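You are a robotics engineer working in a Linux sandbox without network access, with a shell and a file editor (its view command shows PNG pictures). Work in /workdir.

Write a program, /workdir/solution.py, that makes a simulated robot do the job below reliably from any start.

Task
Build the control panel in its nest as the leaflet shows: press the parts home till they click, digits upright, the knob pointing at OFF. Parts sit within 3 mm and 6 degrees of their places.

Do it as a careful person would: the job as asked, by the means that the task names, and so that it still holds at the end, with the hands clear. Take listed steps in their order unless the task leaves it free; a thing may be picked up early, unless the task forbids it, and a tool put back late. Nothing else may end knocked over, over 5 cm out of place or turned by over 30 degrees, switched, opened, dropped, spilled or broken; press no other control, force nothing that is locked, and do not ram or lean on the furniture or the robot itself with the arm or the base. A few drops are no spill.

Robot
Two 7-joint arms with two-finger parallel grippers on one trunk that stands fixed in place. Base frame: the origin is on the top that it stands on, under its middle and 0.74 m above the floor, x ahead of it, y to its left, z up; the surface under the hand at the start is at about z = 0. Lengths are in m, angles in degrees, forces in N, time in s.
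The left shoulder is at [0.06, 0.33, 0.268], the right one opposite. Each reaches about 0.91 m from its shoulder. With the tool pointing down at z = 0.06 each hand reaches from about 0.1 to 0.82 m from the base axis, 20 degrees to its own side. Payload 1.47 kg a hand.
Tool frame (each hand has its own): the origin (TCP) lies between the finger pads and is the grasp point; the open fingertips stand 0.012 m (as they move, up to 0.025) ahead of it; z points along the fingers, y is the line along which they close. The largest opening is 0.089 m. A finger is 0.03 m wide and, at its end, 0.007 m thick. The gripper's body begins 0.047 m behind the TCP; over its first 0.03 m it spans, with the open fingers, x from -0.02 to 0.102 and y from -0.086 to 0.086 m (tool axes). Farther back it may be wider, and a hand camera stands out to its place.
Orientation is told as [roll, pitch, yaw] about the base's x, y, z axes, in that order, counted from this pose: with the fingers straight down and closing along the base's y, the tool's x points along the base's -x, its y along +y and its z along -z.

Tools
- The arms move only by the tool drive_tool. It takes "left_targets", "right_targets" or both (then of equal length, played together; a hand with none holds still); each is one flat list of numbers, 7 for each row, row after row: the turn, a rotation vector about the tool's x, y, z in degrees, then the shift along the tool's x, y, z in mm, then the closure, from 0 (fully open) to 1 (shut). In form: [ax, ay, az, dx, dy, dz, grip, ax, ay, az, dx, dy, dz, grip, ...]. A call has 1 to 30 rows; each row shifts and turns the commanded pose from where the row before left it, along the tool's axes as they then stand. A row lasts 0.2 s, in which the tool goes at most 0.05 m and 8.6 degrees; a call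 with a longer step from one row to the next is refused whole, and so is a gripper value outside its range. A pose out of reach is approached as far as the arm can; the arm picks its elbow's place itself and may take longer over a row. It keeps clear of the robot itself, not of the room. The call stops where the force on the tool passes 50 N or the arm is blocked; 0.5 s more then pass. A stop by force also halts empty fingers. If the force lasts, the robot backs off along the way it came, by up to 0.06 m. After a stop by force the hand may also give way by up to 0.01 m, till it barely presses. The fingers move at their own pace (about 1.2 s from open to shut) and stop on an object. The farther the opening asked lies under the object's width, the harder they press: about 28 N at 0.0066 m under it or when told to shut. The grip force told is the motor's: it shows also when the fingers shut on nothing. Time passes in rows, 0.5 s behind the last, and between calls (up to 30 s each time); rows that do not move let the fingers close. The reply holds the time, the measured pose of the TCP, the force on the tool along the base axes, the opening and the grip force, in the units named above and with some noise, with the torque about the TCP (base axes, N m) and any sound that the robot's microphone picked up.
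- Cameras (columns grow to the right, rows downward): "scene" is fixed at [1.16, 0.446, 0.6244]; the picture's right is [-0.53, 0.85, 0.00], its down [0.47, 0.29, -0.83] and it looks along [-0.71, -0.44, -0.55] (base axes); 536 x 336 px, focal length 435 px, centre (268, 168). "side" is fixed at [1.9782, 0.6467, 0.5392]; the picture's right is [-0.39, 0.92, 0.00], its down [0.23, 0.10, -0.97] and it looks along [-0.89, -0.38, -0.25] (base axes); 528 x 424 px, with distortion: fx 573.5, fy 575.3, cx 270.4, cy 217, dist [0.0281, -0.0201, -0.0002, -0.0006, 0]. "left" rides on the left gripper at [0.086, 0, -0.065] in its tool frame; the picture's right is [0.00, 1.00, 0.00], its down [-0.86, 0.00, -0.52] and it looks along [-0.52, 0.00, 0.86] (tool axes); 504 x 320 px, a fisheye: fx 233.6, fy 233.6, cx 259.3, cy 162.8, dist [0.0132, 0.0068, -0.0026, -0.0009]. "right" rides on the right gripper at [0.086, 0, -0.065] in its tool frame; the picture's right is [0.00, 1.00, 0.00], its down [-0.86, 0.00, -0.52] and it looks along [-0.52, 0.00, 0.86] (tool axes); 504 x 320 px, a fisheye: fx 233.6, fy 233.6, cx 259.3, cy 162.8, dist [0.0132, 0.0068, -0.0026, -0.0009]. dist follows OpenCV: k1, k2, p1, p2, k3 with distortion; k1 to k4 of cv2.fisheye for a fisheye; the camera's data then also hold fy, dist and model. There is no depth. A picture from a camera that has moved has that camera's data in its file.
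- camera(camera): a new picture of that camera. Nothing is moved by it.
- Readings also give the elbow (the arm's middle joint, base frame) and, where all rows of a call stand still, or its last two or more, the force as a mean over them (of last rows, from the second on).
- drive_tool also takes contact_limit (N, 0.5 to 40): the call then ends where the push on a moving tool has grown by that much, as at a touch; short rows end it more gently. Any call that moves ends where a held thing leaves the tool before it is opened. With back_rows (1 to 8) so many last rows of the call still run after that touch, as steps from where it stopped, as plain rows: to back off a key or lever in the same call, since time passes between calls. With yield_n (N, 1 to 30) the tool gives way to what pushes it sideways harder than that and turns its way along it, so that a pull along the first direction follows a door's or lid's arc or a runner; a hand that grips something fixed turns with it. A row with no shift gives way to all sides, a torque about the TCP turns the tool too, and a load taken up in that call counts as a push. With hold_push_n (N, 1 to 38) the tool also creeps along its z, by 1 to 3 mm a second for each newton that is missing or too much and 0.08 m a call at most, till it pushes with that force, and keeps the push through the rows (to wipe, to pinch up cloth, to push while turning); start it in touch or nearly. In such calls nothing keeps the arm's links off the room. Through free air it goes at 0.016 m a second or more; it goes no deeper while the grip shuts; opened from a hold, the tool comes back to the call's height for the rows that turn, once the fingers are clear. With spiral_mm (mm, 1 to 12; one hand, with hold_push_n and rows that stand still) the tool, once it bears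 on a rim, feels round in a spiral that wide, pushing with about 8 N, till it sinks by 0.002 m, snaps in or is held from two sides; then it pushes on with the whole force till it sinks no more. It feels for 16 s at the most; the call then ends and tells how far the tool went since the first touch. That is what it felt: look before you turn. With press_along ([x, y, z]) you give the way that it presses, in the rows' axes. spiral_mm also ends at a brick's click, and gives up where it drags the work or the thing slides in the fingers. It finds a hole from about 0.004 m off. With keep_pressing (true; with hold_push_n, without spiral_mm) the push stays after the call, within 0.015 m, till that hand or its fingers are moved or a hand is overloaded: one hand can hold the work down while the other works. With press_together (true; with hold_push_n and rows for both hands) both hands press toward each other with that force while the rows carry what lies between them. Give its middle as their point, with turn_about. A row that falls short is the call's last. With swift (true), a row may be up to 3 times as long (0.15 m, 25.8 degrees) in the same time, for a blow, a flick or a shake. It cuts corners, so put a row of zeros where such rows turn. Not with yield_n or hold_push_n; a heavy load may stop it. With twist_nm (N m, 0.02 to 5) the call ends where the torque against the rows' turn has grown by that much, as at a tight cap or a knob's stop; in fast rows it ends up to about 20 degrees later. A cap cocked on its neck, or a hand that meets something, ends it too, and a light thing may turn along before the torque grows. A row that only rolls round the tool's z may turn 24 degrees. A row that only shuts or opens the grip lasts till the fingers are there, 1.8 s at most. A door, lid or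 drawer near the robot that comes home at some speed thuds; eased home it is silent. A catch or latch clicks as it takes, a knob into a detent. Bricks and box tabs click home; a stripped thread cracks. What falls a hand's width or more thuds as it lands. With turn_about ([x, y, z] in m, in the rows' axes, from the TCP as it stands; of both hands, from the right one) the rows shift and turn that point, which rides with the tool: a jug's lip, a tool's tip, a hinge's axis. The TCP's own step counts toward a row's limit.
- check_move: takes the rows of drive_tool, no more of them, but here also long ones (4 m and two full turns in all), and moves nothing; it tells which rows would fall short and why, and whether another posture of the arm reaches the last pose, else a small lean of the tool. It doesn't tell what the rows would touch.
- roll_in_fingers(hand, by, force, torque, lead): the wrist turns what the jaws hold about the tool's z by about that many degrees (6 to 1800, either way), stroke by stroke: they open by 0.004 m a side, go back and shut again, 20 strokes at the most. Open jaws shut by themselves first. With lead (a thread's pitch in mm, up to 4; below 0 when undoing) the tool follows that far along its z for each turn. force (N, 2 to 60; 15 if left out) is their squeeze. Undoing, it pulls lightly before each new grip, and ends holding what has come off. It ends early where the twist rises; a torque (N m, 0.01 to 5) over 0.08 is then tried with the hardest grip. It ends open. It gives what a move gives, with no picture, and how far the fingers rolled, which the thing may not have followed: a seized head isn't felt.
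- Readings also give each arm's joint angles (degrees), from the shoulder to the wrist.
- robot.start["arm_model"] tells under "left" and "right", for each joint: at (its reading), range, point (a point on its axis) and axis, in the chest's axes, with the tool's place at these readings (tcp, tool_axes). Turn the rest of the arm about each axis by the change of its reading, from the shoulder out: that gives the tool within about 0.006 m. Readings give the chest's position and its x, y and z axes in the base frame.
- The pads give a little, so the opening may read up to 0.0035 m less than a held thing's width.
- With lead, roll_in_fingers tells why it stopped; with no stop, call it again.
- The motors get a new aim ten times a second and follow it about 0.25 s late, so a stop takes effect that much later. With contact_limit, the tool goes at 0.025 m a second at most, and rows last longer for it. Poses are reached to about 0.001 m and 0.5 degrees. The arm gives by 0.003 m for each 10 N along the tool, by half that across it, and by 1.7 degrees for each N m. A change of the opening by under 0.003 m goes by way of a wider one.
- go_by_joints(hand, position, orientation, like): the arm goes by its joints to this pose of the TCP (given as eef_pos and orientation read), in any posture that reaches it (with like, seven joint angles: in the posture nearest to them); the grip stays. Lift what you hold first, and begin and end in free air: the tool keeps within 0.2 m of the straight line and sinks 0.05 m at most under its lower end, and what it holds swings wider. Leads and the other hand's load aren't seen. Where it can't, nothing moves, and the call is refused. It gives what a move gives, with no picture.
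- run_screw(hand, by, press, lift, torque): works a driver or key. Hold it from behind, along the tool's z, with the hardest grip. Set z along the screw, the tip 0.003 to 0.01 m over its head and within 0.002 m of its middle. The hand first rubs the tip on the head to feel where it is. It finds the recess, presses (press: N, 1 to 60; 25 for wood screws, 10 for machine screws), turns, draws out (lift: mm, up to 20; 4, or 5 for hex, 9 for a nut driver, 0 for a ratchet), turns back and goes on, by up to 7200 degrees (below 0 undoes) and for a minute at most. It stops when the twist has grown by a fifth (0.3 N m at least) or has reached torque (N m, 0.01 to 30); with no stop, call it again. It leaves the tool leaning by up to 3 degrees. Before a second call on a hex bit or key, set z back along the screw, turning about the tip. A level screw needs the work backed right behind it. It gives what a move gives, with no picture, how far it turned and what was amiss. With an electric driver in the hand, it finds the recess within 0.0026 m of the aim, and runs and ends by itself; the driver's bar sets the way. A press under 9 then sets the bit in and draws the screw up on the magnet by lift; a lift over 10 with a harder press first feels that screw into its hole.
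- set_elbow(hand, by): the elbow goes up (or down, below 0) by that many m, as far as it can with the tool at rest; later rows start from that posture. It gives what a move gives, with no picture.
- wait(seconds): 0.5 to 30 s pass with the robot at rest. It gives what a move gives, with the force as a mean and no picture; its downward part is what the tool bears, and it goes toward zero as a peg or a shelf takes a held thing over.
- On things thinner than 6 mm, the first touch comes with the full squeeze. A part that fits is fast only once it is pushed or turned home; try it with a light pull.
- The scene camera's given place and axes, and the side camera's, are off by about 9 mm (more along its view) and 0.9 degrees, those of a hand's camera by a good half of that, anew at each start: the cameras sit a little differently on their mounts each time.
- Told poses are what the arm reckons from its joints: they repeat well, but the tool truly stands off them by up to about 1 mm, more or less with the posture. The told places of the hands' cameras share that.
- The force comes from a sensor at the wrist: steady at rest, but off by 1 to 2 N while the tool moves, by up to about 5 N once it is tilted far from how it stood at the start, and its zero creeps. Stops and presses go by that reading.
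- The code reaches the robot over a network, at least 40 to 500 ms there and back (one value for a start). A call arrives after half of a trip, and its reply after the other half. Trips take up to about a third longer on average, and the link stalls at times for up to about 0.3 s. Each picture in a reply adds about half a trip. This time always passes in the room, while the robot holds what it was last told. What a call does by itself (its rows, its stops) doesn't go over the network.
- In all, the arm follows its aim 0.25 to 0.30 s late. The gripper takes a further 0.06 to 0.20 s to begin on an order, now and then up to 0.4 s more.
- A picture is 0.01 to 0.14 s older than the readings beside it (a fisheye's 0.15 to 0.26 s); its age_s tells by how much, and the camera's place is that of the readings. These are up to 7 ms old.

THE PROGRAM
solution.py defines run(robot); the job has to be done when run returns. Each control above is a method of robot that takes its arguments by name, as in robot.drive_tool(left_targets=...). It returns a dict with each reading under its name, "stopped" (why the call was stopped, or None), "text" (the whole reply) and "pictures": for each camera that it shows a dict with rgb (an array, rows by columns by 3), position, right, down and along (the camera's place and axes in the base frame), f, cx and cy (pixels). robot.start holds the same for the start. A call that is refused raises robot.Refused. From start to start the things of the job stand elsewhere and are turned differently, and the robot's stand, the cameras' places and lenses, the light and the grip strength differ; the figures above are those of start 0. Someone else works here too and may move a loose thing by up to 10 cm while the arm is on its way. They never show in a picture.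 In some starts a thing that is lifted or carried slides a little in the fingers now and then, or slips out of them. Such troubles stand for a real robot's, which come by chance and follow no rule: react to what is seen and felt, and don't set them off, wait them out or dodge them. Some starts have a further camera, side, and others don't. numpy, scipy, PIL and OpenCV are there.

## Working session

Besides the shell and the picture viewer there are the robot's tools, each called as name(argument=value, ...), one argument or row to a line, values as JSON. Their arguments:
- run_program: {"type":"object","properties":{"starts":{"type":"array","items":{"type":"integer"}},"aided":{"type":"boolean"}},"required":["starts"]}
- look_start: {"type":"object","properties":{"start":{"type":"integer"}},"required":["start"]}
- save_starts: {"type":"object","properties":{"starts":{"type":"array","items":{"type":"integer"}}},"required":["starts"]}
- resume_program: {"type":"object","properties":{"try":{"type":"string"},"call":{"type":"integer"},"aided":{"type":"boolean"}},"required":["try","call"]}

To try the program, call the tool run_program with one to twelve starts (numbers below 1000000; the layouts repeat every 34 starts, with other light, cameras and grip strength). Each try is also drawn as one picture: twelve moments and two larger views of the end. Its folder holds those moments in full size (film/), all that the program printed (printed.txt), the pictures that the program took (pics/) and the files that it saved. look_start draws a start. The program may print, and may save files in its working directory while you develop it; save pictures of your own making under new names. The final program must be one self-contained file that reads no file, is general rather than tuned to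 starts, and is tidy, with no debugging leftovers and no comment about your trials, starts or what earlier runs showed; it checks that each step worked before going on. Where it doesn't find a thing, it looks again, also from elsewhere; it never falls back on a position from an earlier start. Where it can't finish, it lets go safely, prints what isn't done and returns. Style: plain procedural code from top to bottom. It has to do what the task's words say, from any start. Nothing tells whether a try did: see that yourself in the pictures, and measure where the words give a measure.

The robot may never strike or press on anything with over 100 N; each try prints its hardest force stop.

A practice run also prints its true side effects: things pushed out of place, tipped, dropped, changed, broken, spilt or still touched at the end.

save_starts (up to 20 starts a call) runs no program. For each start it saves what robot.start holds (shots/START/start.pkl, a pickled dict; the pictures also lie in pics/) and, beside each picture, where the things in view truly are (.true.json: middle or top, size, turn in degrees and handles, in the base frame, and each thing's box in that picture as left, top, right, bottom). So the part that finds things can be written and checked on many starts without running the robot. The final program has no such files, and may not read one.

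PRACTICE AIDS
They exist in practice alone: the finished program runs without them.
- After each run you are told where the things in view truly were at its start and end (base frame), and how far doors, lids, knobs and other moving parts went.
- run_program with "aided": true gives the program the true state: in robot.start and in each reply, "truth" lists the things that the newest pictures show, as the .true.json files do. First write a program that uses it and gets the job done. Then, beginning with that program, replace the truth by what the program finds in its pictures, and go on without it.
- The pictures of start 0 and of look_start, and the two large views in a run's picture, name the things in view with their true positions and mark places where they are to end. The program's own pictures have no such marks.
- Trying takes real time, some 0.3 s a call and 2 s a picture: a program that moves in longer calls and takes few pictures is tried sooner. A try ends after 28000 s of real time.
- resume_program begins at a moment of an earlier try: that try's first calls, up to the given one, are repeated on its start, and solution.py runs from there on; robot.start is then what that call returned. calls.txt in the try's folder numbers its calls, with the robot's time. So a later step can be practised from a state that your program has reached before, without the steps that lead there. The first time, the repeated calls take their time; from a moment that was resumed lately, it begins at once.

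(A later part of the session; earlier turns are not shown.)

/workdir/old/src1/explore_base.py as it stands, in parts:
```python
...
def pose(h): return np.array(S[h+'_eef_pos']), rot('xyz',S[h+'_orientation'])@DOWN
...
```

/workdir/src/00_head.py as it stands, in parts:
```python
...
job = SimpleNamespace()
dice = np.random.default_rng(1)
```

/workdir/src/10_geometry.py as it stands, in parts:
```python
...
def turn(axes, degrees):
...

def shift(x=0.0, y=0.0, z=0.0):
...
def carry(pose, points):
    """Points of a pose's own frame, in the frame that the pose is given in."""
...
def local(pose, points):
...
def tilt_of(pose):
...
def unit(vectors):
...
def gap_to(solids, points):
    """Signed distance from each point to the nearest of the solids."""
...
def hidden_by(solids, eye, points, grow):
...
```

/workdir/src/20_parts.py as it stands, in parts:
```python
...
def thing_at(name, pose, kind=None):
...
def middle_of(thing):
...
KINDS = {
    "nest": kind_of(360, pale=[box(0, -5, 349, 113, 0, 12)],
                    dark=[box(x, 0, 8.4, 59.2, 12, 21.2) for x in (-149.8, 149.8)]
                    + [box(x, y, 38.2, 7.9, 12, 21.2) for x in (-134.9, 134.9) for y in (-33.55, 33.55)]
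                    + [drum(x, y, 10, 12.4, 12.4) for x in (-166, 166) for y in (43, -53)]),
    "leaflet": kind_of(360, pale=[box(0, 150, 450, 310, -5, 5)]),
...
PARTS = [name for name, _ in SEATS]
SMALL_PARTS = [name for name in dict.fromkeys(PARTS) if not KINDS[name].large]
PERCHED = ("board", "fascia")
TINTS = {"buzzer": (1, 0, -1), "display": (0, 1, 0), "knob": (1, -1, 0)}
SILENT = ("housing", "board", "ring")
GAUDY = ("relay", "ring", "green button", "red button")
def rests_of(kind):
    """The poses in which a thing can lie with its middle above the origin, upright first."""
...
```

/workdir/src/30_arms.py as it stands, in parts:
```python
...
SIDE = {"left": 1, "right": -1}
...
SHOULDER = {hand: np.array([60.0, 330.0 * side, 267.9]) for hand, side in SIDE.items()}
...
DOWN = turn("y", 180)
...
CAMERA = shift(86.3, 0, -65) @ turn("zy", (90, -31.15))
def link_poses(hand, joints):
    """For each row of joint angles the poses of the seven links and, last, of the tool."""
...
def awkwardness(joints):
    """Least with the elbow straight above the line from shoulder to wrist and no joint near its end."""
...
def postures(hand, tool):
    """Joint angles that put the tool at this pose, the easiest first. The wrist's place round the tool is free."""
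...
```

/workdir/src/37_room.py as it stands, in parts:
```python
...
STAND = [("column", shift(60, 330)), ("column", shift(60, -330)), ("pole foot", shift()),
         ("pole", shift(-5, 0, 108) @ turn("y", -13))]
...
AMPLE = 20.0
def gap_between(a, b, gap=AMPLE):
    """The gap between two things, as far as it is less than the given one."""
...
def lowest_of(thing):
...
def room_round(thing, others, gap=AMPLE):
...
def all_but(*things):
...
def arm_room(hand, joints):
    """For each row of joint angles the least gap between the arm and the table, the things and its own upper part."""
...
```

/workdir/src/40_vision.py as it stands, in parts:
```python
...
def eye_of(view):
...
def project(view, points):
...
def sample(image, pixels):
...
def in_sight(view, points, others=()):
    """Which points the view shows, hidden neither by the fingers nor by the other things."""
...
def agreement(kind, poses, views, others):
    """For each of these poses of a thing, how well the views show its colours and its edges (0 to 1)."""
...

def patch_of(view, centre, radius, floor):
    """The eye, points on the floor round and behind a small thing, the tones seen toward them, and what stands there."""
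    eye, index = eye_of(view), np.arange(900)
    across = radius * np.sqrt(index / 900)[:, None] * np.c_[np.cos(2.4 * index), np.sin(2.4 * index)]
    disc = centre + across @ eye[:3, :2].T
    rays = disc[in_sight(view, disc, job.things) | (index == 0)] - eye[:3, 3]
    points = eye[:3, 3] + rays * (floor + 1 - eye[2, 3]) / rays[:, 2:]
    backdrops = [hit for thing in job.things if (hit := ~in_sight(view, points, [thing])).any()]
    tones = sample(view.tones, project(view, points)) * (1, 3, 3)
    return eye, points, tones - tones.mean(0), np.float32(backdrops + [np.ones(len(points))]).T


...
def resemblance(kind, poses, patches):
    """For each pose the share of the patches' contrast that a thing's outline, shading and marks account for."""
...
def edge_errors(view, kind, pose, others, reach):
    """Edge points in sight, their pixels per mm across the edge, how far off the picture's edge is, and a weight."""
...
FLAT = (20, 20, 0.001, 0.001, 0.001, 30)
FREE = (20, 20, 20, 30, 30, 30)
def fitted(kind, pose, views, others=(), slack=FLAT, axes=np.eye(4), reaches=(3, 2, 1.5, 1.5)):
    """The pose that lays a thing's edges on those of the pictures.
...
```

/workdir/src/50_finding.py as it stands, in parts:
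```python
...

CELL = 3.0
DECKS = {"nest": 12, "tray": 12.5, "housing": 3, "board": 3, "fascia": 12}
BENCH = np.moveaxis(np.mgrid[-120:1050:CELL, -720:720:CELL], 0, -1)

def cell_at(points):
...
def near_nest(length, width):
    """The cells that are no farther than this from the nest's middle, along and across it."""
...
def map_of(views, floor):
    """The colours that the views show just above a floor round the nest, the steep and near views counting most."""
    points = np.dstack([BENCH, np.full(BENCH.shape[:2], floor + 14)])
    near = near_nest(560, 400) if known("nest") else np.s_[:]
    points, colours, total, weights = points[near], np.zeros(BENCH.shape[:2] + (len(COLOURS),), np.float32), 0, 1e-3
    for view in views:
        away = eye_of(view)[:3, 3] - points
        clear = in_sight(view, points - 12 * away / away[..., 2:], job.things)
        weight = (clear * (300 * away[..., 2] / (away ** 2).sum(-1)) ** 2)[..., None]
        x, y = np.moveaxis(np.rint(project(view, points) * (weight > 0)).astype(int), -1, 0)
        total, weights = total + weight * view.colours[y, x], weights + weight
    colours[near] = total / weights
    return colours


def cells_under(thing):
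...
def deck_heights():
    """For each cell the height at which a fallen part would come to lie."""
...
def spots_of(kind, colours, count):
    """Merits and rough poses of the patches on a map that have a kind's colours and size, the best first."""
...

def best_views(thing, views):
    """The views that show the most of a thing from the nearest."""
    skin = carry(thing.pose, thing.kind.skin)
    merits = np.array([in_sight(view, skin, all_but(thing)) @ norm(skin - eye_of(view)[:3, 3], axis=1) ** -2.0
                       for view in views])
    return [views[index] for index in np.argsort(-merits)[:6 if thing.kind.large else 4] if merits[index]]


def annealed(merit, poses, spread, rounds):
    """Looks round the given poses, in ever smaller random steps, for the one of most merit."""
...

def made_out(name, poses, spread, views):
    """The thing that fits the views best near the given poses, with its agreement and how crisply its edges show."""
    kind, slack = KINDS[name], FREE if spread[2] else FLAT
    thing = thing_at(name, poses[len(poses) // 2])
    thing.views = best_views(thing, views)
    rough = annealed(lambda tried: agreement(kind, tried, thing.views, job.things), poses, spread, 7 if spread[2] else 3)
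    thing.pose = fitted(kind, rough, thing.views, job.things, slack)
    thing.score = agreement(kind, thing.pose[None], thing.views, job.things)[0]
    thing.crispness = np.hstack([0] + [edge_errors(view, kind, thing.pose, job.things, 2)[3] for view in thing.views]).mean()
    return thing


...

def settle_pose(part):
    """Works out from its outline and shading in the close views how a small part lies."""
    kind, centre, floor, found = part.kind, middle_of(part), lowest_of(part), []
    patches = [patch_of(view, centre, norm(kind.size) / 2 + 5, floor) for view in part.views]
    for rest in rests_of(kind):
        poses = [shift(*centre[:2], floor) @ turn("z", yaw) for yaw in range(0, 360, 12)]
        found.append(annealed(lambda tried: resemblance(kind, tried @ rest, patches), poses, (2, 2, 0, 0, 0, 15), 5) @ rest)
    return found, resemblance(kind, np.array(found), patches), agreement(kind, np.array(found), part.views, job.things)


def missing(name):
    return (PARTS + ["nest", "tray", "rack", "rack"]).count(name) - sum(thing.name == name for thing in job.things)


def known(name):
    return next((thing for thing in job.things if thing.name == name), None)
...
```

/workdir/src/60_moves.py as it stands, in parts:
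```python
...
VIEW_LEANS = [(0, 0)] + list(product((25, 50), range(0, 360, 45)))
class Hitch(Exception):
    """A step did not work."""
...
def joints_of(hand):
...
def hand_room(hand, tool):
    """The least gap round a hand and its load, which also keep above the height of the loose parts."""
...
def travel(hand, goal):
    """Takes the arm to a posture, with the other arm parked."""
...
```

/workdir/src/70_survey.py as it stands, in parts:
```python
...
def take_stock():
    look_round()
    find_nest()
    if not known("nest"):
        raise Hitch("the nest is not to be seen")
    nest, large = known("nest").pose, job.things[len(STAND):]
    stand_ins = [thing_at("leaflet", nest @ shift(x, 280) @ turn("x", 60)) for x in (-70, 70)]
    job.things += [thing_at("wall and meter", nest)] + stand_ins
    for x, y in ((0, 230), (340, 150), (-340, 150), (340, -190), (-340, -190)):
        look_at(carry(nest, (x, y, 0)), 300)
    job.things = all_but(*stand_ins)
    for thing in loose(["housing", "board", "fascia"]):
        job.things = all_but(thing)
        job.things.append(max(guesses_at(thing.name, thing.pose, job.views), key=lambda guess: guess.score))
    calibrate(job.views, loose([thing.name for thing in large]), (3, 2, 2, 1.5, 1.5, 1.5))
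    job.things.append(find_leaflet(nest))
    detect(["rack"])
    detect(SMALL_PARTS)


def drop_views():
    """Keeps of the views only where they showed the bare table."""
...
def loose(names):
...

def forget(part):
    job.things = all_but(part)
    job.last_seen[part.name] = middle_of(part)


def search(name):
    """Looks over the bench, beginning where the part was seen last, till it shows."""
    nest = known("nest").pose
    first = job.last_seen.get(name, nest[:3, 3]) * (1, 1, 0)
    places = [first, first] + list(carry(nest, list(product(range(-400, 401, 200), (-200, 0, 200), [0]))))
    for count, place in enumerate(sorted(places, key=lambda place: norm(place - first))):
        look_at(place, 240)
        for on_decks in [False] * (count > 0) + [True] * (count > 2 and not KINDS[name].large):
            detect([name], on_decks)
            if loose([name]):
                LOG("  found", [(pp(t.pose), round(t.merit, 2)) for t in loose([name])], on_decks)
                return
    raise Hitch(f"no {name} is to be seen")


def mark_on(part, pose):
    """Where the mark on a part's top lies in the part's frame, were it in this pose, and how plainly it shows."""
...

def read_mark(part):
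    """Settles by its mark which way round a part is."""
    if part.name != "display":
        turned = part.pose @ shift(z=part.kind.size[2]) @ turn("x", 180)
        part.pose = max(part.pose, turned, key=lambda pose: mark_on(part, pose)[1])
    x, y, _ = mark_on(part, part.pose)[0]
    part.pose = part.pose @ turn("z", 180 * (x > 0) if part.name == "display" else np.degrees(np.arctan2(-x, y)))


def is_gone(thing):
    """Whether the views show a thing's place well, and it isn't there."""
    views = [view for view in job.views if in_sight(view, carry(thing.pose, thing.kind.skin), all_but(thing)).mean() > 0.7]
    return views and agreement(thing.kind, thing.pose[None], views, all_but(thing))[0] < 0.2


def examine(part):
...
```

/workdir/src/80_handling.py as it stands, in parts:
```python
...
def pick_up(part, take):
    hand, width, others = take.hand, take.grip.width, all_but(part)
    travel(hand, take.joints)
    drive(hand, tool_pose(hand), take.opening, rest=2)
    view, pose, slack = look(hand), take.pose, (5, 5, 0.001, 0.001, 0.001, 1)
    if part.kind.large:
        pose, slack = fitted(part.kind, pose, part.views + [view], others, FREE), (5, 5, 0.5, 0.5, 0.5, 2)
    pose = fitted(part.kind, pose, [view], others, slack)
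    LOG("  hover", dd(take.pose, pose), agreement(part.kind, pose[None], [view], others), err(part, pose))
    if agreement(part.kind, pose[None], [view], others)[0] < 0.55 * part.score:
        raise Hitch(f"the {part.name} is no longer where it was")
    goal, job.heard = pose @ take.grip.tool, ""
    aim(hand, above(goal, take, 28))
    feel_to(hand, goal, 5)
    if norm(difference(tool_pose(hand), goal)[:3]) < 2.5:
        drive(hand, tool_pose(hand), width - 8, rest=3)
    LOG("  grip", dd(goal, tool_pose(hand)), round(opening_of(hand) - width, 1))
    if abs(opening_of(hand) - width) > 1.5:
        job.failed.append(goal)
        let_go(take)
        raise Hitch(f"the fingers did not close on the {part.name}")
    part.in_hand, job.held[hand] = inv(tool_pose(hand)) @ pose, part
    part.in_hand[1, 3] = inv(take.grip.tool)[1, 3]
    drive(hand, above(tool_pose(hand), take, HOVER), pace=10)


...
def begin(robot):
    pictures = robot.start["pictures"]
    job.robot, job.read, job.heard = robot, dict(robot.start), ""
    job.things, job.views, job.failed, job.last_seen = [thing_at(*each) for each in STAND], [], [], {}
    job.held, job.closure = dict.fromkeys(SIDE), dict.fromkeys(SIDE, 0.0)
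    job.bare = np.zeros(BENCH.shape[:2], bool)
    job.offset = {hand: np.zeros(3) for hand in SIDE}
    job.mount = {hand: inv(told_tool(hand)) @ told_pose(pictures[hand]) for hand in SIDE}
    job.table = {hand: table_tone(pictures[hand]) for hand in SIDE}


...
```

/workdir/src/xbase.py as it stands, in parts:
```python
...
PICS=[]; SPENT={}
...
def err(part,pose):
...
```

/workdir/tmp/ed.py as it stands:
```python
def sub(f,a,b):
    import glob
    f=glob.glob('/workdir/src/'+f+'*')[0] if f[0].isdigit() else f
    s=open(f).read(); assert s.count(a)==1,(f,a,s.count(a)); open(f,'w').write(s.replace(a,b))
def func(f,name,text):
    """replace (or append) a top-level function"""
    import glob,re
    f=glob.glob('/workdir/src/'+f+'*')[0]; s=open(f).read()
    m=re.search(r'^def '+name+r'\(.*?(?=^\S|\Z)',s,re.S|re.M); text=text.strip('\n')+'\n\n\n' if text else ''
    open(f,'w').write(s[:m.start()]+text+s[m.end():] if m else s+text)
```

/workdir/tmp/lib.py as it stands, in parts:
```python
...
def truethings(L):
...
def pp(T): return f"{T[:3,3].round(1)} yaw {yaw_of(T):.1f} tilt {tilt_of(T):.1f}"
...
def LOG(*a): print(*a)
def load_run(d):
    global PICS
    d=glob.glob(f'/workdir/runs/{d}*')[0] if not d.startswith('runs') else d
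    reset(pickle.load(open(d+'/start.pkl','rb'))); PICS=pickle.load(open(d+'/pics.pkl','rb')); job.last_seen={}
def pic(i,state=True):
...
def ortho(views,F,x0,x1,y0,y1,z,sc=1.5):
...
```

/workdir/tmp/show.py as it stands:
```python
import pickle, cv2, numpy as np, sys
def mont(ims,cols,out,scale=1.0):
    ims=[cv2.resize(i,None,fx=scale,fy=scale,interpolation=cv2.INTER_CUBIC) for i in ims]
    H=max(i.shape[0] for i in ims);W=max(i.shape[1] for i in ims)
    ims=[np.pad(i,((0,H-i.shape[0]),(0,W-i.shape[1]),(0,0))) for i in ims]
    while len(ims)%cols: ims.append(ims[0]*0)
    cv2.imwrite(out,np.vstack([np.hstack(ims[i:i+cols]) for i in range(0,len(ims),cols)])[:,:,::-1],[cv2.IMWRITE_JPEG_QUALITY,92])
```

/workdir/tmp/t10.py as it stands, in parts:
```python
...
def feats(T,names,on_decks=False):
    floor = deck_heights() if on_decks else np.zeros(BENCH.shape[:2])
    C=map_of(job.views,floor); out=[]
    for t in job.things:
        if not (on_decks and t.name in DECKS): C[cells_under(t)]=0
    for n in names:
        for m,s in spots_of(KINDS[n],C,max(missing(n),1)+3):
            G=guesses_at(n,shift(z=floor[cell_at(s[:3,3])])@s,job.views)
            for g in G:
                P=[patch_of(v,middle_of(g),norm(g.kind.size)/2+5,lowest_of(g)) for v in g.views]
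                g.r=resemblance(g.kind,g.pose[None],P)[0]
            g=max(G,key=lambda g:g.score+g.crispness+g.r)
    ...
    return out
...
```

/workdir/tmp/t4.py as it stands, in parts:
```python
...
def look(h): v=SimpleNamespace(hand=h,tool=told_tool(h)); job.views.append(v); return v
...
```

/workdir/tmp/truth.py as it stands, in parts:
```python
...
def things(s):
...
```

```bash
cd /workdir; cp -r src old/src_c5; cat > tmp/e2.py <<'E'
from ed import *
func('40','patch_of','''
def patch_of(view, thing):
    """The eye, points on the floor round and behind a small thing, the tones seen toward them, and what stands there."""
    eye, index = eye_of(view), np.arange(900)
    across = (norm(thing.kind.size) / 2 + 5) * np.sqrt(index / 900)[:, None] * np.c_[np.cos(2.4 * index), np.sin(2.4 * index)]
    disc = middle_of(thing) + across @ eye[:3, :2].T
    rays = disc[in_sight(view, disc, job.things) | (index == 0)] - eye[:3, 3]
    points = eye[:3, 3] + rays * (lowest_of(thing) + 1 - eye[2, 3]) / rays[:, 2:]
    backdrops = [hit for other in job.things if (hit := ~in_sight(view, points, [other])).any()]
    tones = sample(view.tones, project(view, points)) * (1, 3, 3)
    return eye, points, tones - tones.mean(0), np.float32(backdrops + [np.ones(len(points))]).T
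''')
func('50','made_out','''
def rate(thing):
    """Notes how well a thing agrees with its views. The merit of a small one adds its edges' crispness and its shading."""
    thing.score = thing.merit = agreement(thing.kind, thing.pose[None], thing.views, job.things)[0]
    if not thing.kind.large:
        thing.merit += np.hstack([0] + [edge_errors(view, thing.kind, thing.pose, job.things, 2)[3] for view in thing.views]).mean()
        thing.merit += resemblance(thing.kind, thing.pose[None], [patch_of(view, thing) for view in thing.views])[0]
    return thing


def made_out(name, poses, spread):
    """The thing that fits the views best near the given poses."""
    kind, slack = KINDS[name], FREE if spread[2] else FLAT
    thing = thing_at(name, poses[len(poses) // 2])
    thing.views = best_views(thing)
    rough = annealed(lambda tried: agreement(kind, tried, thing.views, job.things), poses, spread, 7 if spread[2] else 4)
    thing.pose = fitted(kind, rough, thing.views, job.things, slack)
    return rate(thing)
''')
func('50','best_views','''
def best_views(thing):
    """The views that show the most of a thing from the nearest."""
    skin = carry(thing.pose, thing.kind.skin)
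    merits = np.array([in_sight(view, skin, all_but(thing)) @ norm(skin - eye_of(view)[:3, 3], axis=1) ** -2.0
                       for view in job.views])
    return [job.views[index] for index in np.argsort(-merits)[:6 if thing.kind.large else 4] if merits[index]]
''')
func('50','guesses_at','''
def guesses_at(name, spot):
    """What a part would be if it lay at a spot, in each way that it can lie."""
    kind = KINDS[name]
    if kind.large:
        spread = (4, 4, 4, 5, 5, 1.5) if name in PERCHED else (3, 3, 0, 0, 0, 1.5)
        return [made_out(name, [spot @ turn("z", yaw) @ shift(x) @ rests_of(kind)[0] for x in range(-30, 31, 3)], spread)
                for yaw in range(0, kind.period, 180)]
    return [made_out(name, [spot @ turn("z", yaw) @ rest for yaw in range(0, 360, 15)], (4, 4, 0, 0, 0, 12))
            for rest in rests_of(kind)]
''')
func('50','settle_pose','''
def settle_pose(part):
    """Works out from its outline and shading in the close views how a small part lies. Tells how much upright leads."""
    kind, foot, found = part.kind, shift(*middle_of(part)[:2], lowest_of(part)), []
    patches = [patch_of(view, part) for view in part.views]
    for rest in rests_of(kind):
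        for yaws in np.split(np.arange(0, 360, 10), 3 if 45 < tilt_of(rest) < 135 else 1):
            found.append(annealed(lambda tried: resemblance(kind, tried @ rest, patches),
                                  [foot @ turn("z", yaw) for yaw in yaws], (2.5, 2.5, 0, 0, 0, 15), 5) @ rest)
            found.append(fitted(kind, found[-1], part.views, job.things, reaches=(1.5, 1.5)))
    merits = 2 * resemblance(kind, np.array(found), patches) + agreement(kind, np.array(found), part.views, job.things)
    merits[:2] += 0.05
    part.pose = found[merits.argmax()]
    return merits[:2].max() - merits[2:].max()
''')
E
PYTHONPATH=tmp python tmp/e2.py
cat > tmp/t6.py <<'E'
# close looks (pairs of successive views with empty hands aimed at a small part) against the truth
exec(open('tmp/lib.py').read())
import re
def cases(d):
  for l in open(d+'/log.txt'):
    m=re.match(r'\d+/(\d+) (?:([A-Z ]+) \[|HITCH the (.*) is not where)',l)
    if m and (n:=(m[2] or m[3]).lower()) in SMALL_PARTS: yield int(m[1]),n
def one(d):
  load_run(d); out=[]
  for i,n in cases(d):
    T=[t for t in truethings(PICS[i-1]['truth'] or []) if t.name==n]
    if not T: continue
    job.views=[pic(i-2),pic(i-1)]
    off=lambda t:sum(norm(project(v,middle_of(t)[None])-(259,130)) for v in job.views)
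    t=min(T,key=off)
    if off(t)>110 or (t.tilt<10 and i%int(sys.argv[2])): continue
    job.things=all_but(min(loose([n]),key=off)); t0=time.time()
    p=max(guesses_at(n,shift(*middle_of(t)[:2]+float(sys.argv[3])*unit(dice.normal(0,2,2)))),key=lambda g:g.merit)
    lead=settle_pose(p); rate(p); e=norm(middle_of(p)-middle_of(t))
    out.append(f"{d[14:]},{i} {n[:4]} {t.tilt}: m{p.merit:.2f} l{lead:.2f} e{e:.1f}"+(f" y{np.degrees(np.arctan2(p.pose[1,2],p.pose[0,2])):.0f}" if t.tilt==90 else '')+f' WRONG{tilt_of(p.pose):.0f}'*int(abs(tilt_of(p.pose)-t.tilt)>20))
  return ' | '.join(out)+(f' t{time.time()-t0:.1f}' if out else '')
from multiprocessing import Pool
print(*Pool(2).map(one,sorted(glob.glob('runs/'+sys.argv[1])),1),sep='\n')
E
time python tmp/t6.py '02[34]*' 3 6
```

```text
13,33 buzz 0: m2.00 l0.23 e1.2 | 13,51 rela 0: m2.38 l0.45 e0.7 | 13,60 disp 0: m1.74 l0.49 e0.6 | 13,69 ring 0: m2.09 l0.52 e0.6 | 13,84 grey 0: m1.68 l0.24 e0.8 | 13,99 grey 0: m1.81 l0.49 e0.7 | 13,114 wind 0: m2.16 l0.14 e0.5 t1.6
18,39 rela 0: m2.26 l0.45 e0.8 | 18,43 rela 90: m2.15 l-0.14 e0.5 y165 t1.8
28,33 buzz 0: m2.15 l0.24 e1.5 | 28,42 rela 0: m2.16 l0.28 e1.0 | 28,75 grey 0: m1.77 l0.47 e0.2 | 28,90 grey 0: m1.82 l0.55 e0.7 | 28,105 red  0: m2.21 l0.47 e0.9 | 28,114 wind 0: m1.86 l0.07 e0.6 t1.6
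33,38 buzz 90: m2.04 l-0.42 e0.8 y-174 | 33,44 buzz 90: m2.09 l-0.28 e0.2 y104 | 33,50 buzz 90: m1.93 l-0.25 e0.6 y-79 | 33,54 buzz 180: m2.16 l-0.05 e0.8 | 33,57 buzz 180: m2.06 l-0.03 e0.6 t0.8
7,39 rela 0: m2.13 l0.54 e0.7 | 7,69 grey 0: m1.60 l0.45 e0.4 | 7,84 gree 0: m2.16 l0.43 e0.3 | 7,94 red  90: m1.92 l-0.26 e1.2 y-26 | 7,97 red  90: m1.88 l-0.36 e1.1 y-27 | 7,100 red  90: m1.86 l-0.29 e0.8 y-25 | 7,103 red  90: m1.92 l-0.37 e1.3 y-25 | 7,106 red  90: m1.85 l-0.27 e0.5 y-29 | 7,109 red  90: m1.83 l-0.28 e0.8 y-26 t1.0
0,33 buzz 0: m2.17 l0.16 e0.5 | 0,42 rela 0: m2.36 l0.50 e0.5 | 0,57 ring 0: m2.31 l0.58 e0.4 | 0,81 grey 0: m1.58 l0.40 e0.6 | 0,91 grey 180: m1.40 l-0.50 e0.5 | 0,93 grey 180: m1.36 l-0.42 e0.3 | 0,97 grey 90: m1.47 l-0.37 e0.7 y164 | 0,101 grey 90: m1.39 l-0.14 e0.7 y-70 | 0,103 grey 90: m1.42 l-0.15 e0.6 y-73 | 0,106 grey 90: m1.35 l-0.10 e1.1 y-74 | 0,109 grey 90: m1.38 l-0.04 e0.9 y-72 | 0,112 grey 90: m1.42 l-0.14 e1.0 y-54 | 0,115 grey 90: m1.45 l-0.32 e1.0 y-37 t0.9
1,63 disp 0: m1.81 l0.36 e1.2 | 1,87 grey 0: m1.74 l0.37 e0.9 | 1,102 grey 0: m1.71 l0.43 e0.7 | 1,111 gree 0: m2.26 l0.60 e1.0 | 1,126 knob 0: m1.71 l0.63 e0.5 t0.9
10,48 rela 0: m2.31 l0.57 e0.8 | 10,57 rela 0: m2.18 l0.35 e0.6 | 10,81 grey 0: m1.65 l0.21 e0.7 | 10,96 grey 0: m1.63 l0.55 e0.9 | 10,101 grey 180: m1.48 l-0.17 e0.1 | 10,105 grey 90: m1.36 l-0.16 e0.9 y-167 | 10,108 grey 90: m1.38 l-0.27 e0.6 y-163 | 10,112 grey 90: m1.57 l-0.30 e0.4 y-162 t1.1
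11,53 rela 90: m2.13 l-0.16 e0.8 y166 | 11,57 rela 0: m2.06 l0.30 e0.7 | 11,66 disp 0: m1.80 l0.54 e1.3 | 11,90 grey 0: m1.82 l0.37 e0.3 | 11,99 grey 0: m1.67 l0.59 e0.5 | 11,114 gree 0: m2.27 l0.65 e1.1 | 11,123 red  0: m2.27 l0.61 e0.5 t1.2
18,33 buzz 0: m2.10 l0.26 e1.0 | 18,42 rela 0: m2.23 l0.42 e0.6 | 18,47 rela 90: m2.28 l-0.12 e0.8 y-14 | 18,51 rela 0: m2.05 l0.38 e0.8 | 18,60 disp 0: m1.75 l0.42 e1.2 | 18,69 ring 0: m2.17 l0.54 e0.8 | 18,87 grey 0: m1.64 l0.41 e0.9 | 18,102 grey 0: m1.59 l0.53 e0.8 | 18,117 red  0: m2.29 l0.60 e0.4 | 18,126 wind 0: m1.88 l0.04 e0.7 t1.6
21,42 buzz 0: m2.09 l0.19 e1.2 | 21,57 disp 0: m1.70 l0.36 e0.6 | 21,78 grey 0: m1.81 l0.39 e0.4 | 21,84 grey 0: m1.73 l0.47 e0.9 t1.0
26,54 buzz 0: m2.22 l0.32 e0.7 | 26,63 rela 0: m2.29 l0.37 e0.5 | 26,72 rela 0: m2.41 l0.43 e0.6 | 26,81 disp 0: m2.07 l0.56 e0.4 t1.2
33,51 rela 0: m2.10 l0.49 e0.7 | 33,87 grey 0: m1.63 l0.54 e0.8 | 33,92 grey 90: m1.32 l-0.14 e0.4 y-91 | 33,96 grey 0: m1.48 l0.37 e0.4 | 33,101 grey 90: m1.42 l-0.13 e0.7 y-173 | 33,105 grey 0: m1.53 l0.35 e1.1 | 33,120 grey 0: m0.37 l-0.00 e45.0 WRONG90 t0.3
9,51 rela 0: m2.16 l0.34 e1.3 | 9,60 disp 0: m1.94 l0.46 e1.3 | 9,69 ring 0: m2.13 l0.55 e0.8 | 9,93 grey 0: m1.66 l0.38 e0.2 | 9,117 red  180: m2.07 l-0.31 e0.5 | 9,121 red  90: m1.86 l-0.35 e0.7 y-150 | 9,124 red  90: m1.89 l-0.42 e1.1 y-174 t1.1
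real	1m1.834s
user	1m58.199s
sys	0m0.831s
```

```bash
cd /workdir; for f in runs/02*/trace.txt; do grep -B3 "left the tool" $f | sed -E 's/\[ *-?[0-9]+ +-?[0-9]+ +-?[0-9]+ +-?[0-9]+.*[0-9]\]//' | cut -c1-150 | sed "s|^|${f:5:11} |"; done; grep -h "in hand" runs/02[34]*/log.txt | awk -F'true' '{print $2}' | tr -d '[]' | awk '{ if (($3<-1.8)||($1*$1+$2*$2>6)) print }' | head -20
```

```text
022_start33 292 drive l {'contact_limit': 6} [ 219.8 -197.2   33.5] [-12.1, 0.0, 166.4] w 74.0 F [0.1, 0.1, -0.1]   
022_start33 293 drive l {} [ 219.8 -197.3   33.6] [-12.5, 0.4, 166.4] w 58.1 F [0.4, -0.3, -0.2]   
022_start33 294 drive l {} [ 216.5 -210.8   97.7] [-12.4, 0.4, 166.4] w 50.0 F [-0.3, -0.3, -0.5]   
022_start33 295 go_by l {} [ 217.  -210.9   97.3] [-12.5, 0.4, 166.4] w 50.0 F [0.6, 0.1, 0.1]  stopped (left hand): the held thing left the tool; the commanded p
022_start33 --
022_start33 473 drive r {'contact_limit': 6} [317.8  80.5  35.8] [0.4, 0.2, 88.7] w 24.4 F [-0.2, 0.2, 0.4]   
022_start33 474 drive r {} [317.6  80.4  36. ] [0.4, 0.2, 88.2] w 14.1 F [-0.1, 0.2, 0.4]   
022_start33 475 drive r {} [317.6  79.8 101. ] [0.4, 0.2, 88.2] w 14.1 F [-0.3, 0.3, 0.1]   
022_start33 476 go_by r {} [352.4  23.7 136.5] [-0.1, -0.2, 168.1] w 5.9 F [-0.5, 0.0, 0.2]  stopped (right hand): the held thing left the tool; the commanded pos
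023_start7/ 479 drive l {'contact_limit': 5} [231.6 -67.9  33.3] [0.2, 0.3, -32.2] w 30.8 F [0.0, 0.3, 0.3]   
023_start7/ 480 drive l {} [231.4 -67.9  33.9] [0.2, 0.3, -32.2] w 14.0 F [0.5, 0.2, 0.4]   
023_start7/ 481 drive l {} [231.5 -67.9  99.4] [0.2, 0.2, -32.2] w 14.0 F [0.3, 0.1, 0.2]   
023_start7/ 482 go_by l {} [540.2 -60.  138.9] [0.1, -0.3, 147.4] w 6.8 F [1.4, 1.4, -0.1]  stopped (left hand): the held thing left the tool; the commanded pose 
024_start33 103 drive l {} [ 561.9 -132.    73.4] [0.0, 0.1, -83.5] w 38.1 F [-0.1, -0.2, -0.4]   
024_start33 104 drive l {'contact_limit': 5} [ 561.7 -131.6   44.2] [0.1, -0.3, -83.0] w 38.1 F [0.0, 0.1, -0.1]   
024_start33 105 drive l {} [ 561.7 -131.5   44.1] [0.1, -0.3, -83.0] w 21.8 F [0.0, 0.2, -0.2]   
024_start33 106 drive l {} [ 561.8 -131.9  109.5] [0.1, -0.3, -83.0] w 13.7 F [-0.5, -0.1, 0.0]  stopped in row 7 (left hand): the held thing left the tool; the c
024_start33 --
024_start33 396 drive l {'contact_limit': 5} [262.  272.6  34.8] [0.1, -0.2, 114.2] w 30.7 F [-0.4, -0.2, -0.1]   
024_start33 397 drive l {} [262.2 272.7  34.9] [0.0, -0.2, 114.7] w 14.1 F [-0.1, -0.1, -0.1]   
024_start33 398 drive l {} [261.8 272.4 100.4] [0.0, -0.1, 114.7] w 14.1 F [-0.1, 0.2, -0.4]   
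024_start33 399 go_by l {} [433.  112.2 194.6] [-0.2, -1.4, 170.1] w 6.3 F [-5.2, -5.3, -5.2]  stopped (left hand): the held thing left the tool; the commanded po
 2.7 -0.1 0.1 tilt 0/0 yaw -0
 0.3 -1.5 -2.9 tilt 0/0 yaw -0

 0.2 -0.7 -3.7 tilt 0/0 yaw 0

 -0.3 0.5 -3.8 tilt 0/0 yaw 1
 -0. -1.1 -3.2 tilt 0/0 yaw 0
 -1.5 0.7 -7.1 tilt 3/1 yaw 0
 1.1 1.3 -3.9 tilt 4/1 yaw -0
 0.2 0.1 -3.3 tilt 0/0 yaw 0

 -5.9 -1.8 -2.7 tilt 3/1 yaw 0
 -6. -1.1 1.3 tilt 3/1 yaw 0
 0.3 0.8 -3.3 tilt 1/0 yaw -0
 0.4 0.6 -2.9 tilt 0/1 yaw 0

 0.6 0. -2.8 tilt 1/0 yaw 0
 0.3 -0.6 -3.2 tilt 0/0 yaw 0

 -1. -0.4 -4.1 tilt 0/1 yaw -0
```

```bash
cd /workdir; cat > tmp/o.py <<'E'
# ortho mosaic of the survey in the nest frame
exec(open('tmp/lib.py').read()); import re
R=[]
for run in sys.argv[1:]:
    load_run(run); d=glob.glob(f'runs/{run}')[0]; i=int(re.match(r'\d+/(\d+)',open(d+'/log.txt').read())[1])
    V=[pic(k,False) for k in range(i)]; pic(i); N=known('nest').pose; print(pp(N))
    im=ortho(V,N,-800,800,-650,600,0,0.4)
    for t in job.things:
        for u in local(N,carry(t.pose,t.kind.edges[0][::3])):
            x,y=int((u[0]+800)*.4),int((600-u[1])*.4)
            if 0<=x<im.shape[1] and 0<=y<im.shape[0] and u[2]<50 and t.name not in SMALL_PARTS: im[y,x]=(255,0,255)
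    R.append(im)
cv2.imwrite('tmp/a.jpg',np.hstack(R)[...,::-1],[1,92])
E
python tmp/o.py 024_start33 024_start26
```

```text
[419.1   0.   -0. ] yaw -180.0 tilt 0.0
[249.6  69.    0. ] yaw -90.1 tilt 0.0
```

View /workdir/tmp/a.jpg

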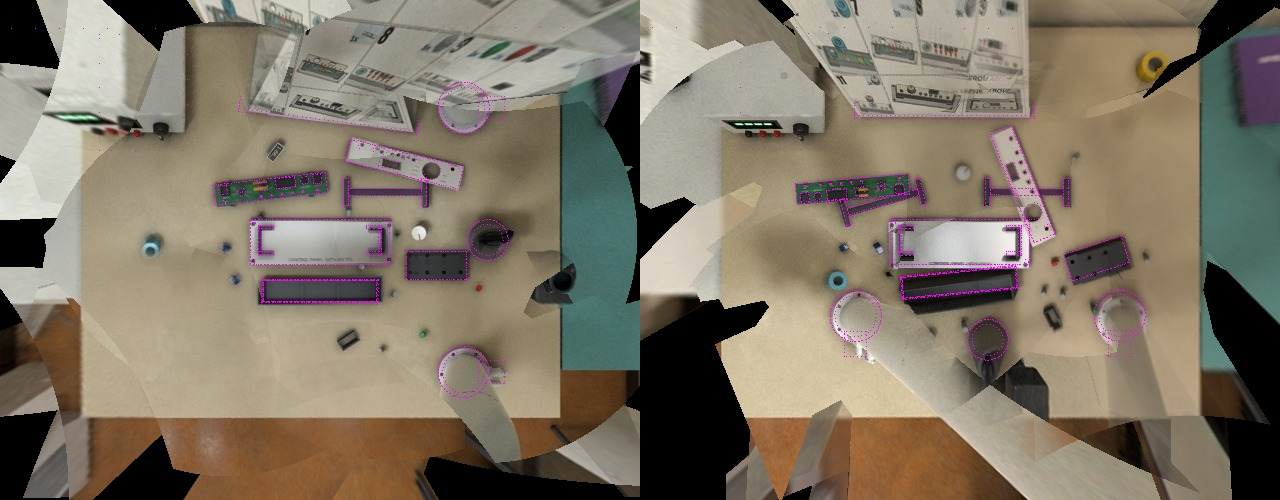

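```bash
cd /workdir; cat > tmp/e3.py <<'E'
from ed import *
sub('50','near_nest(560, 400)','near_nest(585, 430)')
sub('50','''CELL = 3.0
''','''CELL = 3.0
LIKELY, SURE = 1.4, 2.35
''')
func('50','detect','''
def detect(names, least=LIKELY, on_decks=False):
    """Adds those of the named things that are missing and that the views show on the table, or on the large things.

    A guess counts for more where the table was bare before, and for less where a close look has shown nothing.
    """
    names = [name for name in names if missing(name)]
    if not names:
        return
    floor = deck_heights() if on_decks else np.zeros(BENCH.shape[:2])
    large, colours, guesses = KINDS[names[0]].large, map_of(job.views, floor), []
    for thing in job.things:
        if not (on_decks and thing.name in DECKS):
            colours[cells_under(thing)] = 0.5 * (large and (thing.name in PERCHED or names[0] in PERCHED))
    for name in names:
        for merit, spot in spots_of(KINDS[name], colours, missing(name) + 3 + len(job.absent[name])):
            cell = cell_at(spot[:3, 3])
            merit += 0.4 * job.bare[cell] - 0.5 * sum(norm(BENCH[cell] - place[:2]) < 15 for place in job.absent[name])
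            for guess in guesses_at(name, shift(z=floor[cell] + 10 * (name in PERCHED)) @ spot):
                guess.merit += 0.95 if large else merit + 0.05 * (tilt_of(guess.pose) < 1) - 0.6 * (len(guess.views) < 2)
                guesses.append(guess)
    for guess in sorted(guesses, key=lambda guess: -guess.merit - (guess.name in GAUDY)):
        others = [thing for thing in job.things if not large or guess.name == "rack" and thing.name not in PERCHED]
        if guess.merit > least and missing(guess.name) and room_round(guess, others) > -2.5:
            job.things.append(guess)
''')
func('60','look_at','''
def look_at(point, distance, across=(0, 0, 0), slant=0):
    """Takes a view of a point at about this slant, from a place that is easy to reach and new.

    The picture's width is turned toward the direction across.
    """
    options, earlier = [], np.reshape([eye_of(view)[:3, 3] for view in job.views], (-1, 3))
    for hand, yaw, (lean, bearing), farther in product(SIDE, range(0, 360, 45), VIEW_LEANS, (0, 70)):
        bearing += np.degrees(np.arctan2(*(point - SHOULDER[hand])[1::-1]))
        eye = shift(*point) @ turn("yz", (lean, bearing)) @ shift(z=distance + farther) @ turn("z", yaw) @ DOWN
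        cost = (4 * np.sum(unit(point - earlier) @ eye[:3, 2] > 0.92) + abs(lean - slant) / 15 + farther / 25
                + 6 * np.abs(across @ eye[:3, 1:3]).sum() - SIDE[hand] * point[1] / 300 + dice.uniform(0, 0.5))
        options += [(cost + awkwardness(joints) + np.abs(joints - joints_of(hand)).max() / 100, hand, joints, eye[:3, 3])
                    for joints in postures(hand, eye @ turn("x", -8) @ inv(CAMERA))[:2]]
    costs, eyes = np.array([option[0] for option in options]), np.reshape([option[3] for option in options], (-1, 3))
    for thing in job.things:
        if (gap := gap_to(thing.kind.solids, local(thing.pose, point))) > 0:
            costs += 12 * hidden_by(thing.kind.solids, local(thing.pose, point), local(thing.pose, eyes), min(0.8 * gap, 15))
    for _, hand, joints, _ in (options[index] for index in np.argsort(costs)):
        if arm_room(hand, joints)[0] > AMPLE and hand_room(hand, link_poses(hand, joints)[0, -1]) >= AMPLE:
            travel(hand, joints)
            return look(hand)
    return None
''')
sub('70','guesses_at(thing.name, thing.pose, job.views)','guesses_at(thing.name, thing.pose)')
func('70','forget','''
def forget(part):
    job.things = all_but(part)
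    job.absent[part.name].append(middle_of(part))
''')
func('70','search','''
def search(name):
    """Looks over the bench, beginning where the part was seen last, till it shows."""
    nest, large = known("nest").pose, KINDS[name].large
    first = ([nest[:3, 3]] + job.absent[name])[-1] * (1, 1, 0)
    places = [first, first] + list(carry(nest, list(product(range(-450, 451, 180), (-300, -120, 50, 220), [0]))))
    for count, place in enumerate(sorted(places, key=lambda place: norm(place - first))):
        look_at(place, 240)
        for on_decks in [False] * (count > 0) + [True] * (count > 2 and not large):
            detect([name], LIKELY if large else np.interp(count, (8, len(places) - 1), (SURE, LIKELY)), on_decks)
            if not missing(name):
                LOG("  found", count, [(pp(t.pose), round(t.merit, 2)) for t in loose([name])[-1:]], on_decks, err(job.things[-1], job.things[-1].pose))
                return
''')
func('70','read_mark','''
def read_mark(part):
    """Settles by its mark which way up and which way round a part is."""
    turned = part.pose @ shift(z=part.kind.size[2]) @ turn("x", 180)
    part.pose = max(part.pose, turned, key=lambda pose: mark_on(part, pose)[1])
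    x, y, _ = mark_on(part, part.pose)[0]
    part.pose = part.pose @ turn("z", np.degrees(np.arctan2(-x, y)))


def read_digits(display):
    """Settles which way round the display is: it has a digit at its left end and a blank above the unit at its right."""
    digit = np.array(list(product(range(-17, -9), range(-5, 2), [20])))
    display.pose = max(display.pose, display.pose @ turn("z", 180), key=lambda pose: sum(
        sample(view.rgb, project(view, carry(pose, digit))).mean() for view in display.views))
''')
sub('20','"display": (0, 1, 0), ','')
func('70','examine','''
def examine(supposed):
    """Takes a close look at a part and its neighbours. Returns the part as it is now seen."""
    name, place, large = supposed.name, middle_of(supposed), supposed.kind.large
    drop_views()
    for _ in range(2):
        look_at(place, 210 if large else 170, supposed.pose[:3, 0] * large)
    job.things = all_but(supposed)
    for thing in loose(PARTS):
        if gap_between(supposed, thing, 120) < 120 and is_gone(thing, supposed):
            forget(thing)
            LOG("  gone", thing.name, pp(thing.pose), err(thing, thing.pose))
    spot = supposed.pose if large else shift(*place[:2], deck_heights()[cell_at(place)] * (lowest_of(supposed) > 2))
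    part = max(guesses_at(name, spot), key=lambda guess: guess.merit)
    if not large and part.merit > 0.9 and settle_pose(part) < 0.05:
        for _ in range(2):
            look_at(middle_of(part), 170, slant=50)
        part.views = best_views(part)
        LOG("  lead", settle_pose(part))
    if rate(part).merit < (0.55 if large else 1.1):
        LOG("  merit", round(part.merit, 2), pp(part.pose), err(part, part.pose))
        forget(supposed)
        detect([name], LIKELY if large else SURE)
        raise Hitch(f"the {name} is not where it was")
    job.things.append(part)
    detect(SMALL_PARTS, SURE)
    if norm((middle_of(part) - place)[:2]) > 14:
        raise Hitch(f"the {name} has been moved")
    if name in TINTS:
        read_mark(part)
    if name == "display":
        read_digits(part)
    return part
''')
func('70','is_gone','''
def is_gone(thing, neighbour):
    """Whether the views show a thing's place well, and it isn't there."""
    others = all_but(thing) + [neighbour]
    views = [view for view in job.views if in_sight(view, carry(thing.pose, thing.kind.skin), others).mean() > 0.7]
    return views and agreement(thing.kind, thing.pose[None], views, others)[0] < 0.2
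''')
sub('80','''    job.things, job.views, job.failed, job.last_seen = [thing_at(*each) for each in STAND], [], [], {}
''','''    job.things, job.views, job.failed = [thing_at(*each) for each in STAND], [], []
    job.absent = {name: [] for name in KINDS}
''')
sub('80','< 0.55 * part.score','< (0.72 if part.kind.large else 0.55) * part.score')
sub('tmp/lib.py','job.last_seen={}','job.absent={n:[] for n in KINDS}')
E
PYTHONPATH=tmp python tmp/e3.py; cat tmp/t2.py tmp/t4.py; cat tmp/fake.py | head -50
```

```text
exec(open('tmp/lib.py').read()); exec(open('tmp/ev.py').read())
def one(d):
  s=int(d.split('start')[1]); reset(s); V=job.views=views_of(d); t0=time.time()
  job.mount,job.offset,job.things=pickle.load(open(f'tmp/big{s}.pkl','rb'))
  job.things=[t for t in job.things if t.name not in('leaflet','rack')]
  for t in job.things: t.kind=KINDS[t.name]
  N=known('nest').pose; job.things+=[find_leaflet(N)]; t1=time.time()
  detect(['rack'])
  o=' '.join(f"{t.name[:4]} {t.score:.2f}"+(f" {(inv(N)@t.pose)[:2,3].round()} {yaw_of(inv(N)@t.pose):.0f}" if t.name not in PARTS+['nest','tray'] else '') for t in job.things[4:] if t.name in('rack',))
  t2=time.time(); detect(SMALL_PARTS)
  print(s,round(t1-t0),round(time.time()-t2),o,'\n   ',compare(s),flush=True)
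from multiprocessing import Pool
R=Pool(2).map(one,sorted(glob.glob('runs/01[78]_*')),1)
# planner dry run on the surveyed layouts
exec(open('tmp/lib.py').read()); exec(open('tmp/ev.py').read())
def load(d):
  s=int(d.split('start')[1]); reset(s); f=f'tmp/all{s}.pkl'
  if os.path.exists(f): job.mount,job.offset,job.things=pickle.load(open(f,'rb'))
  else:
    V=job.views=views_of(d); job.mount,job.offset,job.things=pickle.load(open(f'tmp/big{s}.pkl','rb'))
    job.things=[t for t in job.things if t.name not in('leaflet','rack')]
    for t in job.things: t.kind=KINDS[t.name]
    job.things+=[find_leaflet(known('nest').pose)]; detect(['rack']); detect(SMALL_PARTS)
    for t in job.things: t.views=[]
    pickle.dump((job.mount,job.offset,job.things),open(f,'wb'))
  for t in job.things:
    t.kind=KINDS[t.name]
    if 'button' not in t.name and tilt_of(t.pose)>80: t.pose=shift(*middle_of(t)[:2])@turn('z',yaw_of(t.pose))
  return s
exec(open('tmp/fake.py').read())
def look(h): v=SimpleNamespace(hand=h,tool=told_tool(h)); job.views.append(v); return v
def sim(p,take,put,o):
  try:
    job.views=[]; n=len(job.robot.log)
    for k in range(2):
      if not look_at(middle_of(p),210 if p.kind.large else 170,p.pose[:3,0]*p.kind.large): o.append('NOVIEW')
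    h=take.hand; travel(h,take.joints); job.robot.w[h]=take.grip.width; note(job.robot.state()); p.in_hand=inv(take.grip.tool); job.held[h]=p
    travel(h,put.joints)
  except Hitch as e: o.append(f'HITCH {e}')
  job.held=dict.fromkeys(SIDE)
def one(d):
  s=load(d); N=known('nest').pose; o=[]; job.robot=Fake(job.read); job.robot.q=dict(PARKED); job.heard=''; note(job.robot.state())
  for name,seat in SEATS:
    for k in range(5):
      t0=time.time()
      C=[t for t in job.things if t.name==name and not t.seated]
      if not C: o.append('?'+name); break
      p=C[0]; B=[t for t in all_but(p) if t.name in PARTS and not t.seated and gap_between(t,thing_at(name,N@seat))<8]
      pl=not B and plan_to_fit(p,N@seat)
      if pl: sim(p,*pl,o); p.pose=N@seat; p.seated=True; o.append(f"{name[:4]}:{pl[0].cost:.0f}+{pl[1].cost:.0f}"+f"({time.time()-t0:.0f}s)"*(time.time()-t0>3)); break
      if B: p=B[0]
      pl=plan_to_move(p)
      if not pl: o.append(f'STUCK {p.name} ({time.time()-t0:.0f}s)'); job.things=all_but(p); continue
      o.append(f"[{p.name[:4]} {tilt_of(p.pose):.0f}>{tilt_of(pl[1].pose):.0f} t{180-tilt_of(pl[0].pose@pl[0].grip.tool):.0f} {pl[0].cost:.0f}+{pl[1].cost:.0f} {time.time()-t0:.0f}s]"); sim(p,*pl,o); p.pose=pl[1].pose
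      if 95<tilt_of(p.pose)<150: p.pose=shift(*middle_of(p)[:2])@turn('z',90+np.degrees(np.arctan2(p.pose[1,2],p.pose[0,2])))@rests_of(p.kind)[1]
  print(s,len(job.robot.log),*[x for x in o if ':' not in x],flush=True)
if __name__=='__main__':
  from multiprocessing import Pool
  R=Pool(2).map(one,sorted(glob.glob('runs/01[78]_*')),1)
class Fake:
    """kinematic stand-in for the robot"""
    class Refused(Exception): pass
    def __init__(s,start): s.start=start; s.q={h:np.array(start[h+'_joint angles']) for h in SIDE}; s.w={h:WIDEST for h in SIDE}; s.n=0; s.log=[]
    def state(s):
        r={'stopped':None,'text':'','time':s.n}; s.n+=1
        for h in SIDE:
            T=link_poses(h,s.q[h])[0,-1]; r[h+'_eef_pos']=T[:3,3]/1000; r[h+'_orientation']=Rotation.from_matrix((T@DOWN)[:3,:3]).as_euler('xyz',degrees=True); r[h+'_joint angles']=s.q[h]; r[h+'_width']=s.w[h]/1000
        return r
    def go_by_joints(s,hand,position,orientation,like): s.log.append((hand,s.q[hand],np.array(like))); s.q[hand]=np.array(like); return s.state()
    def wait(s,seconds): return s.state()
    def camera(s,camera): return s.start
```

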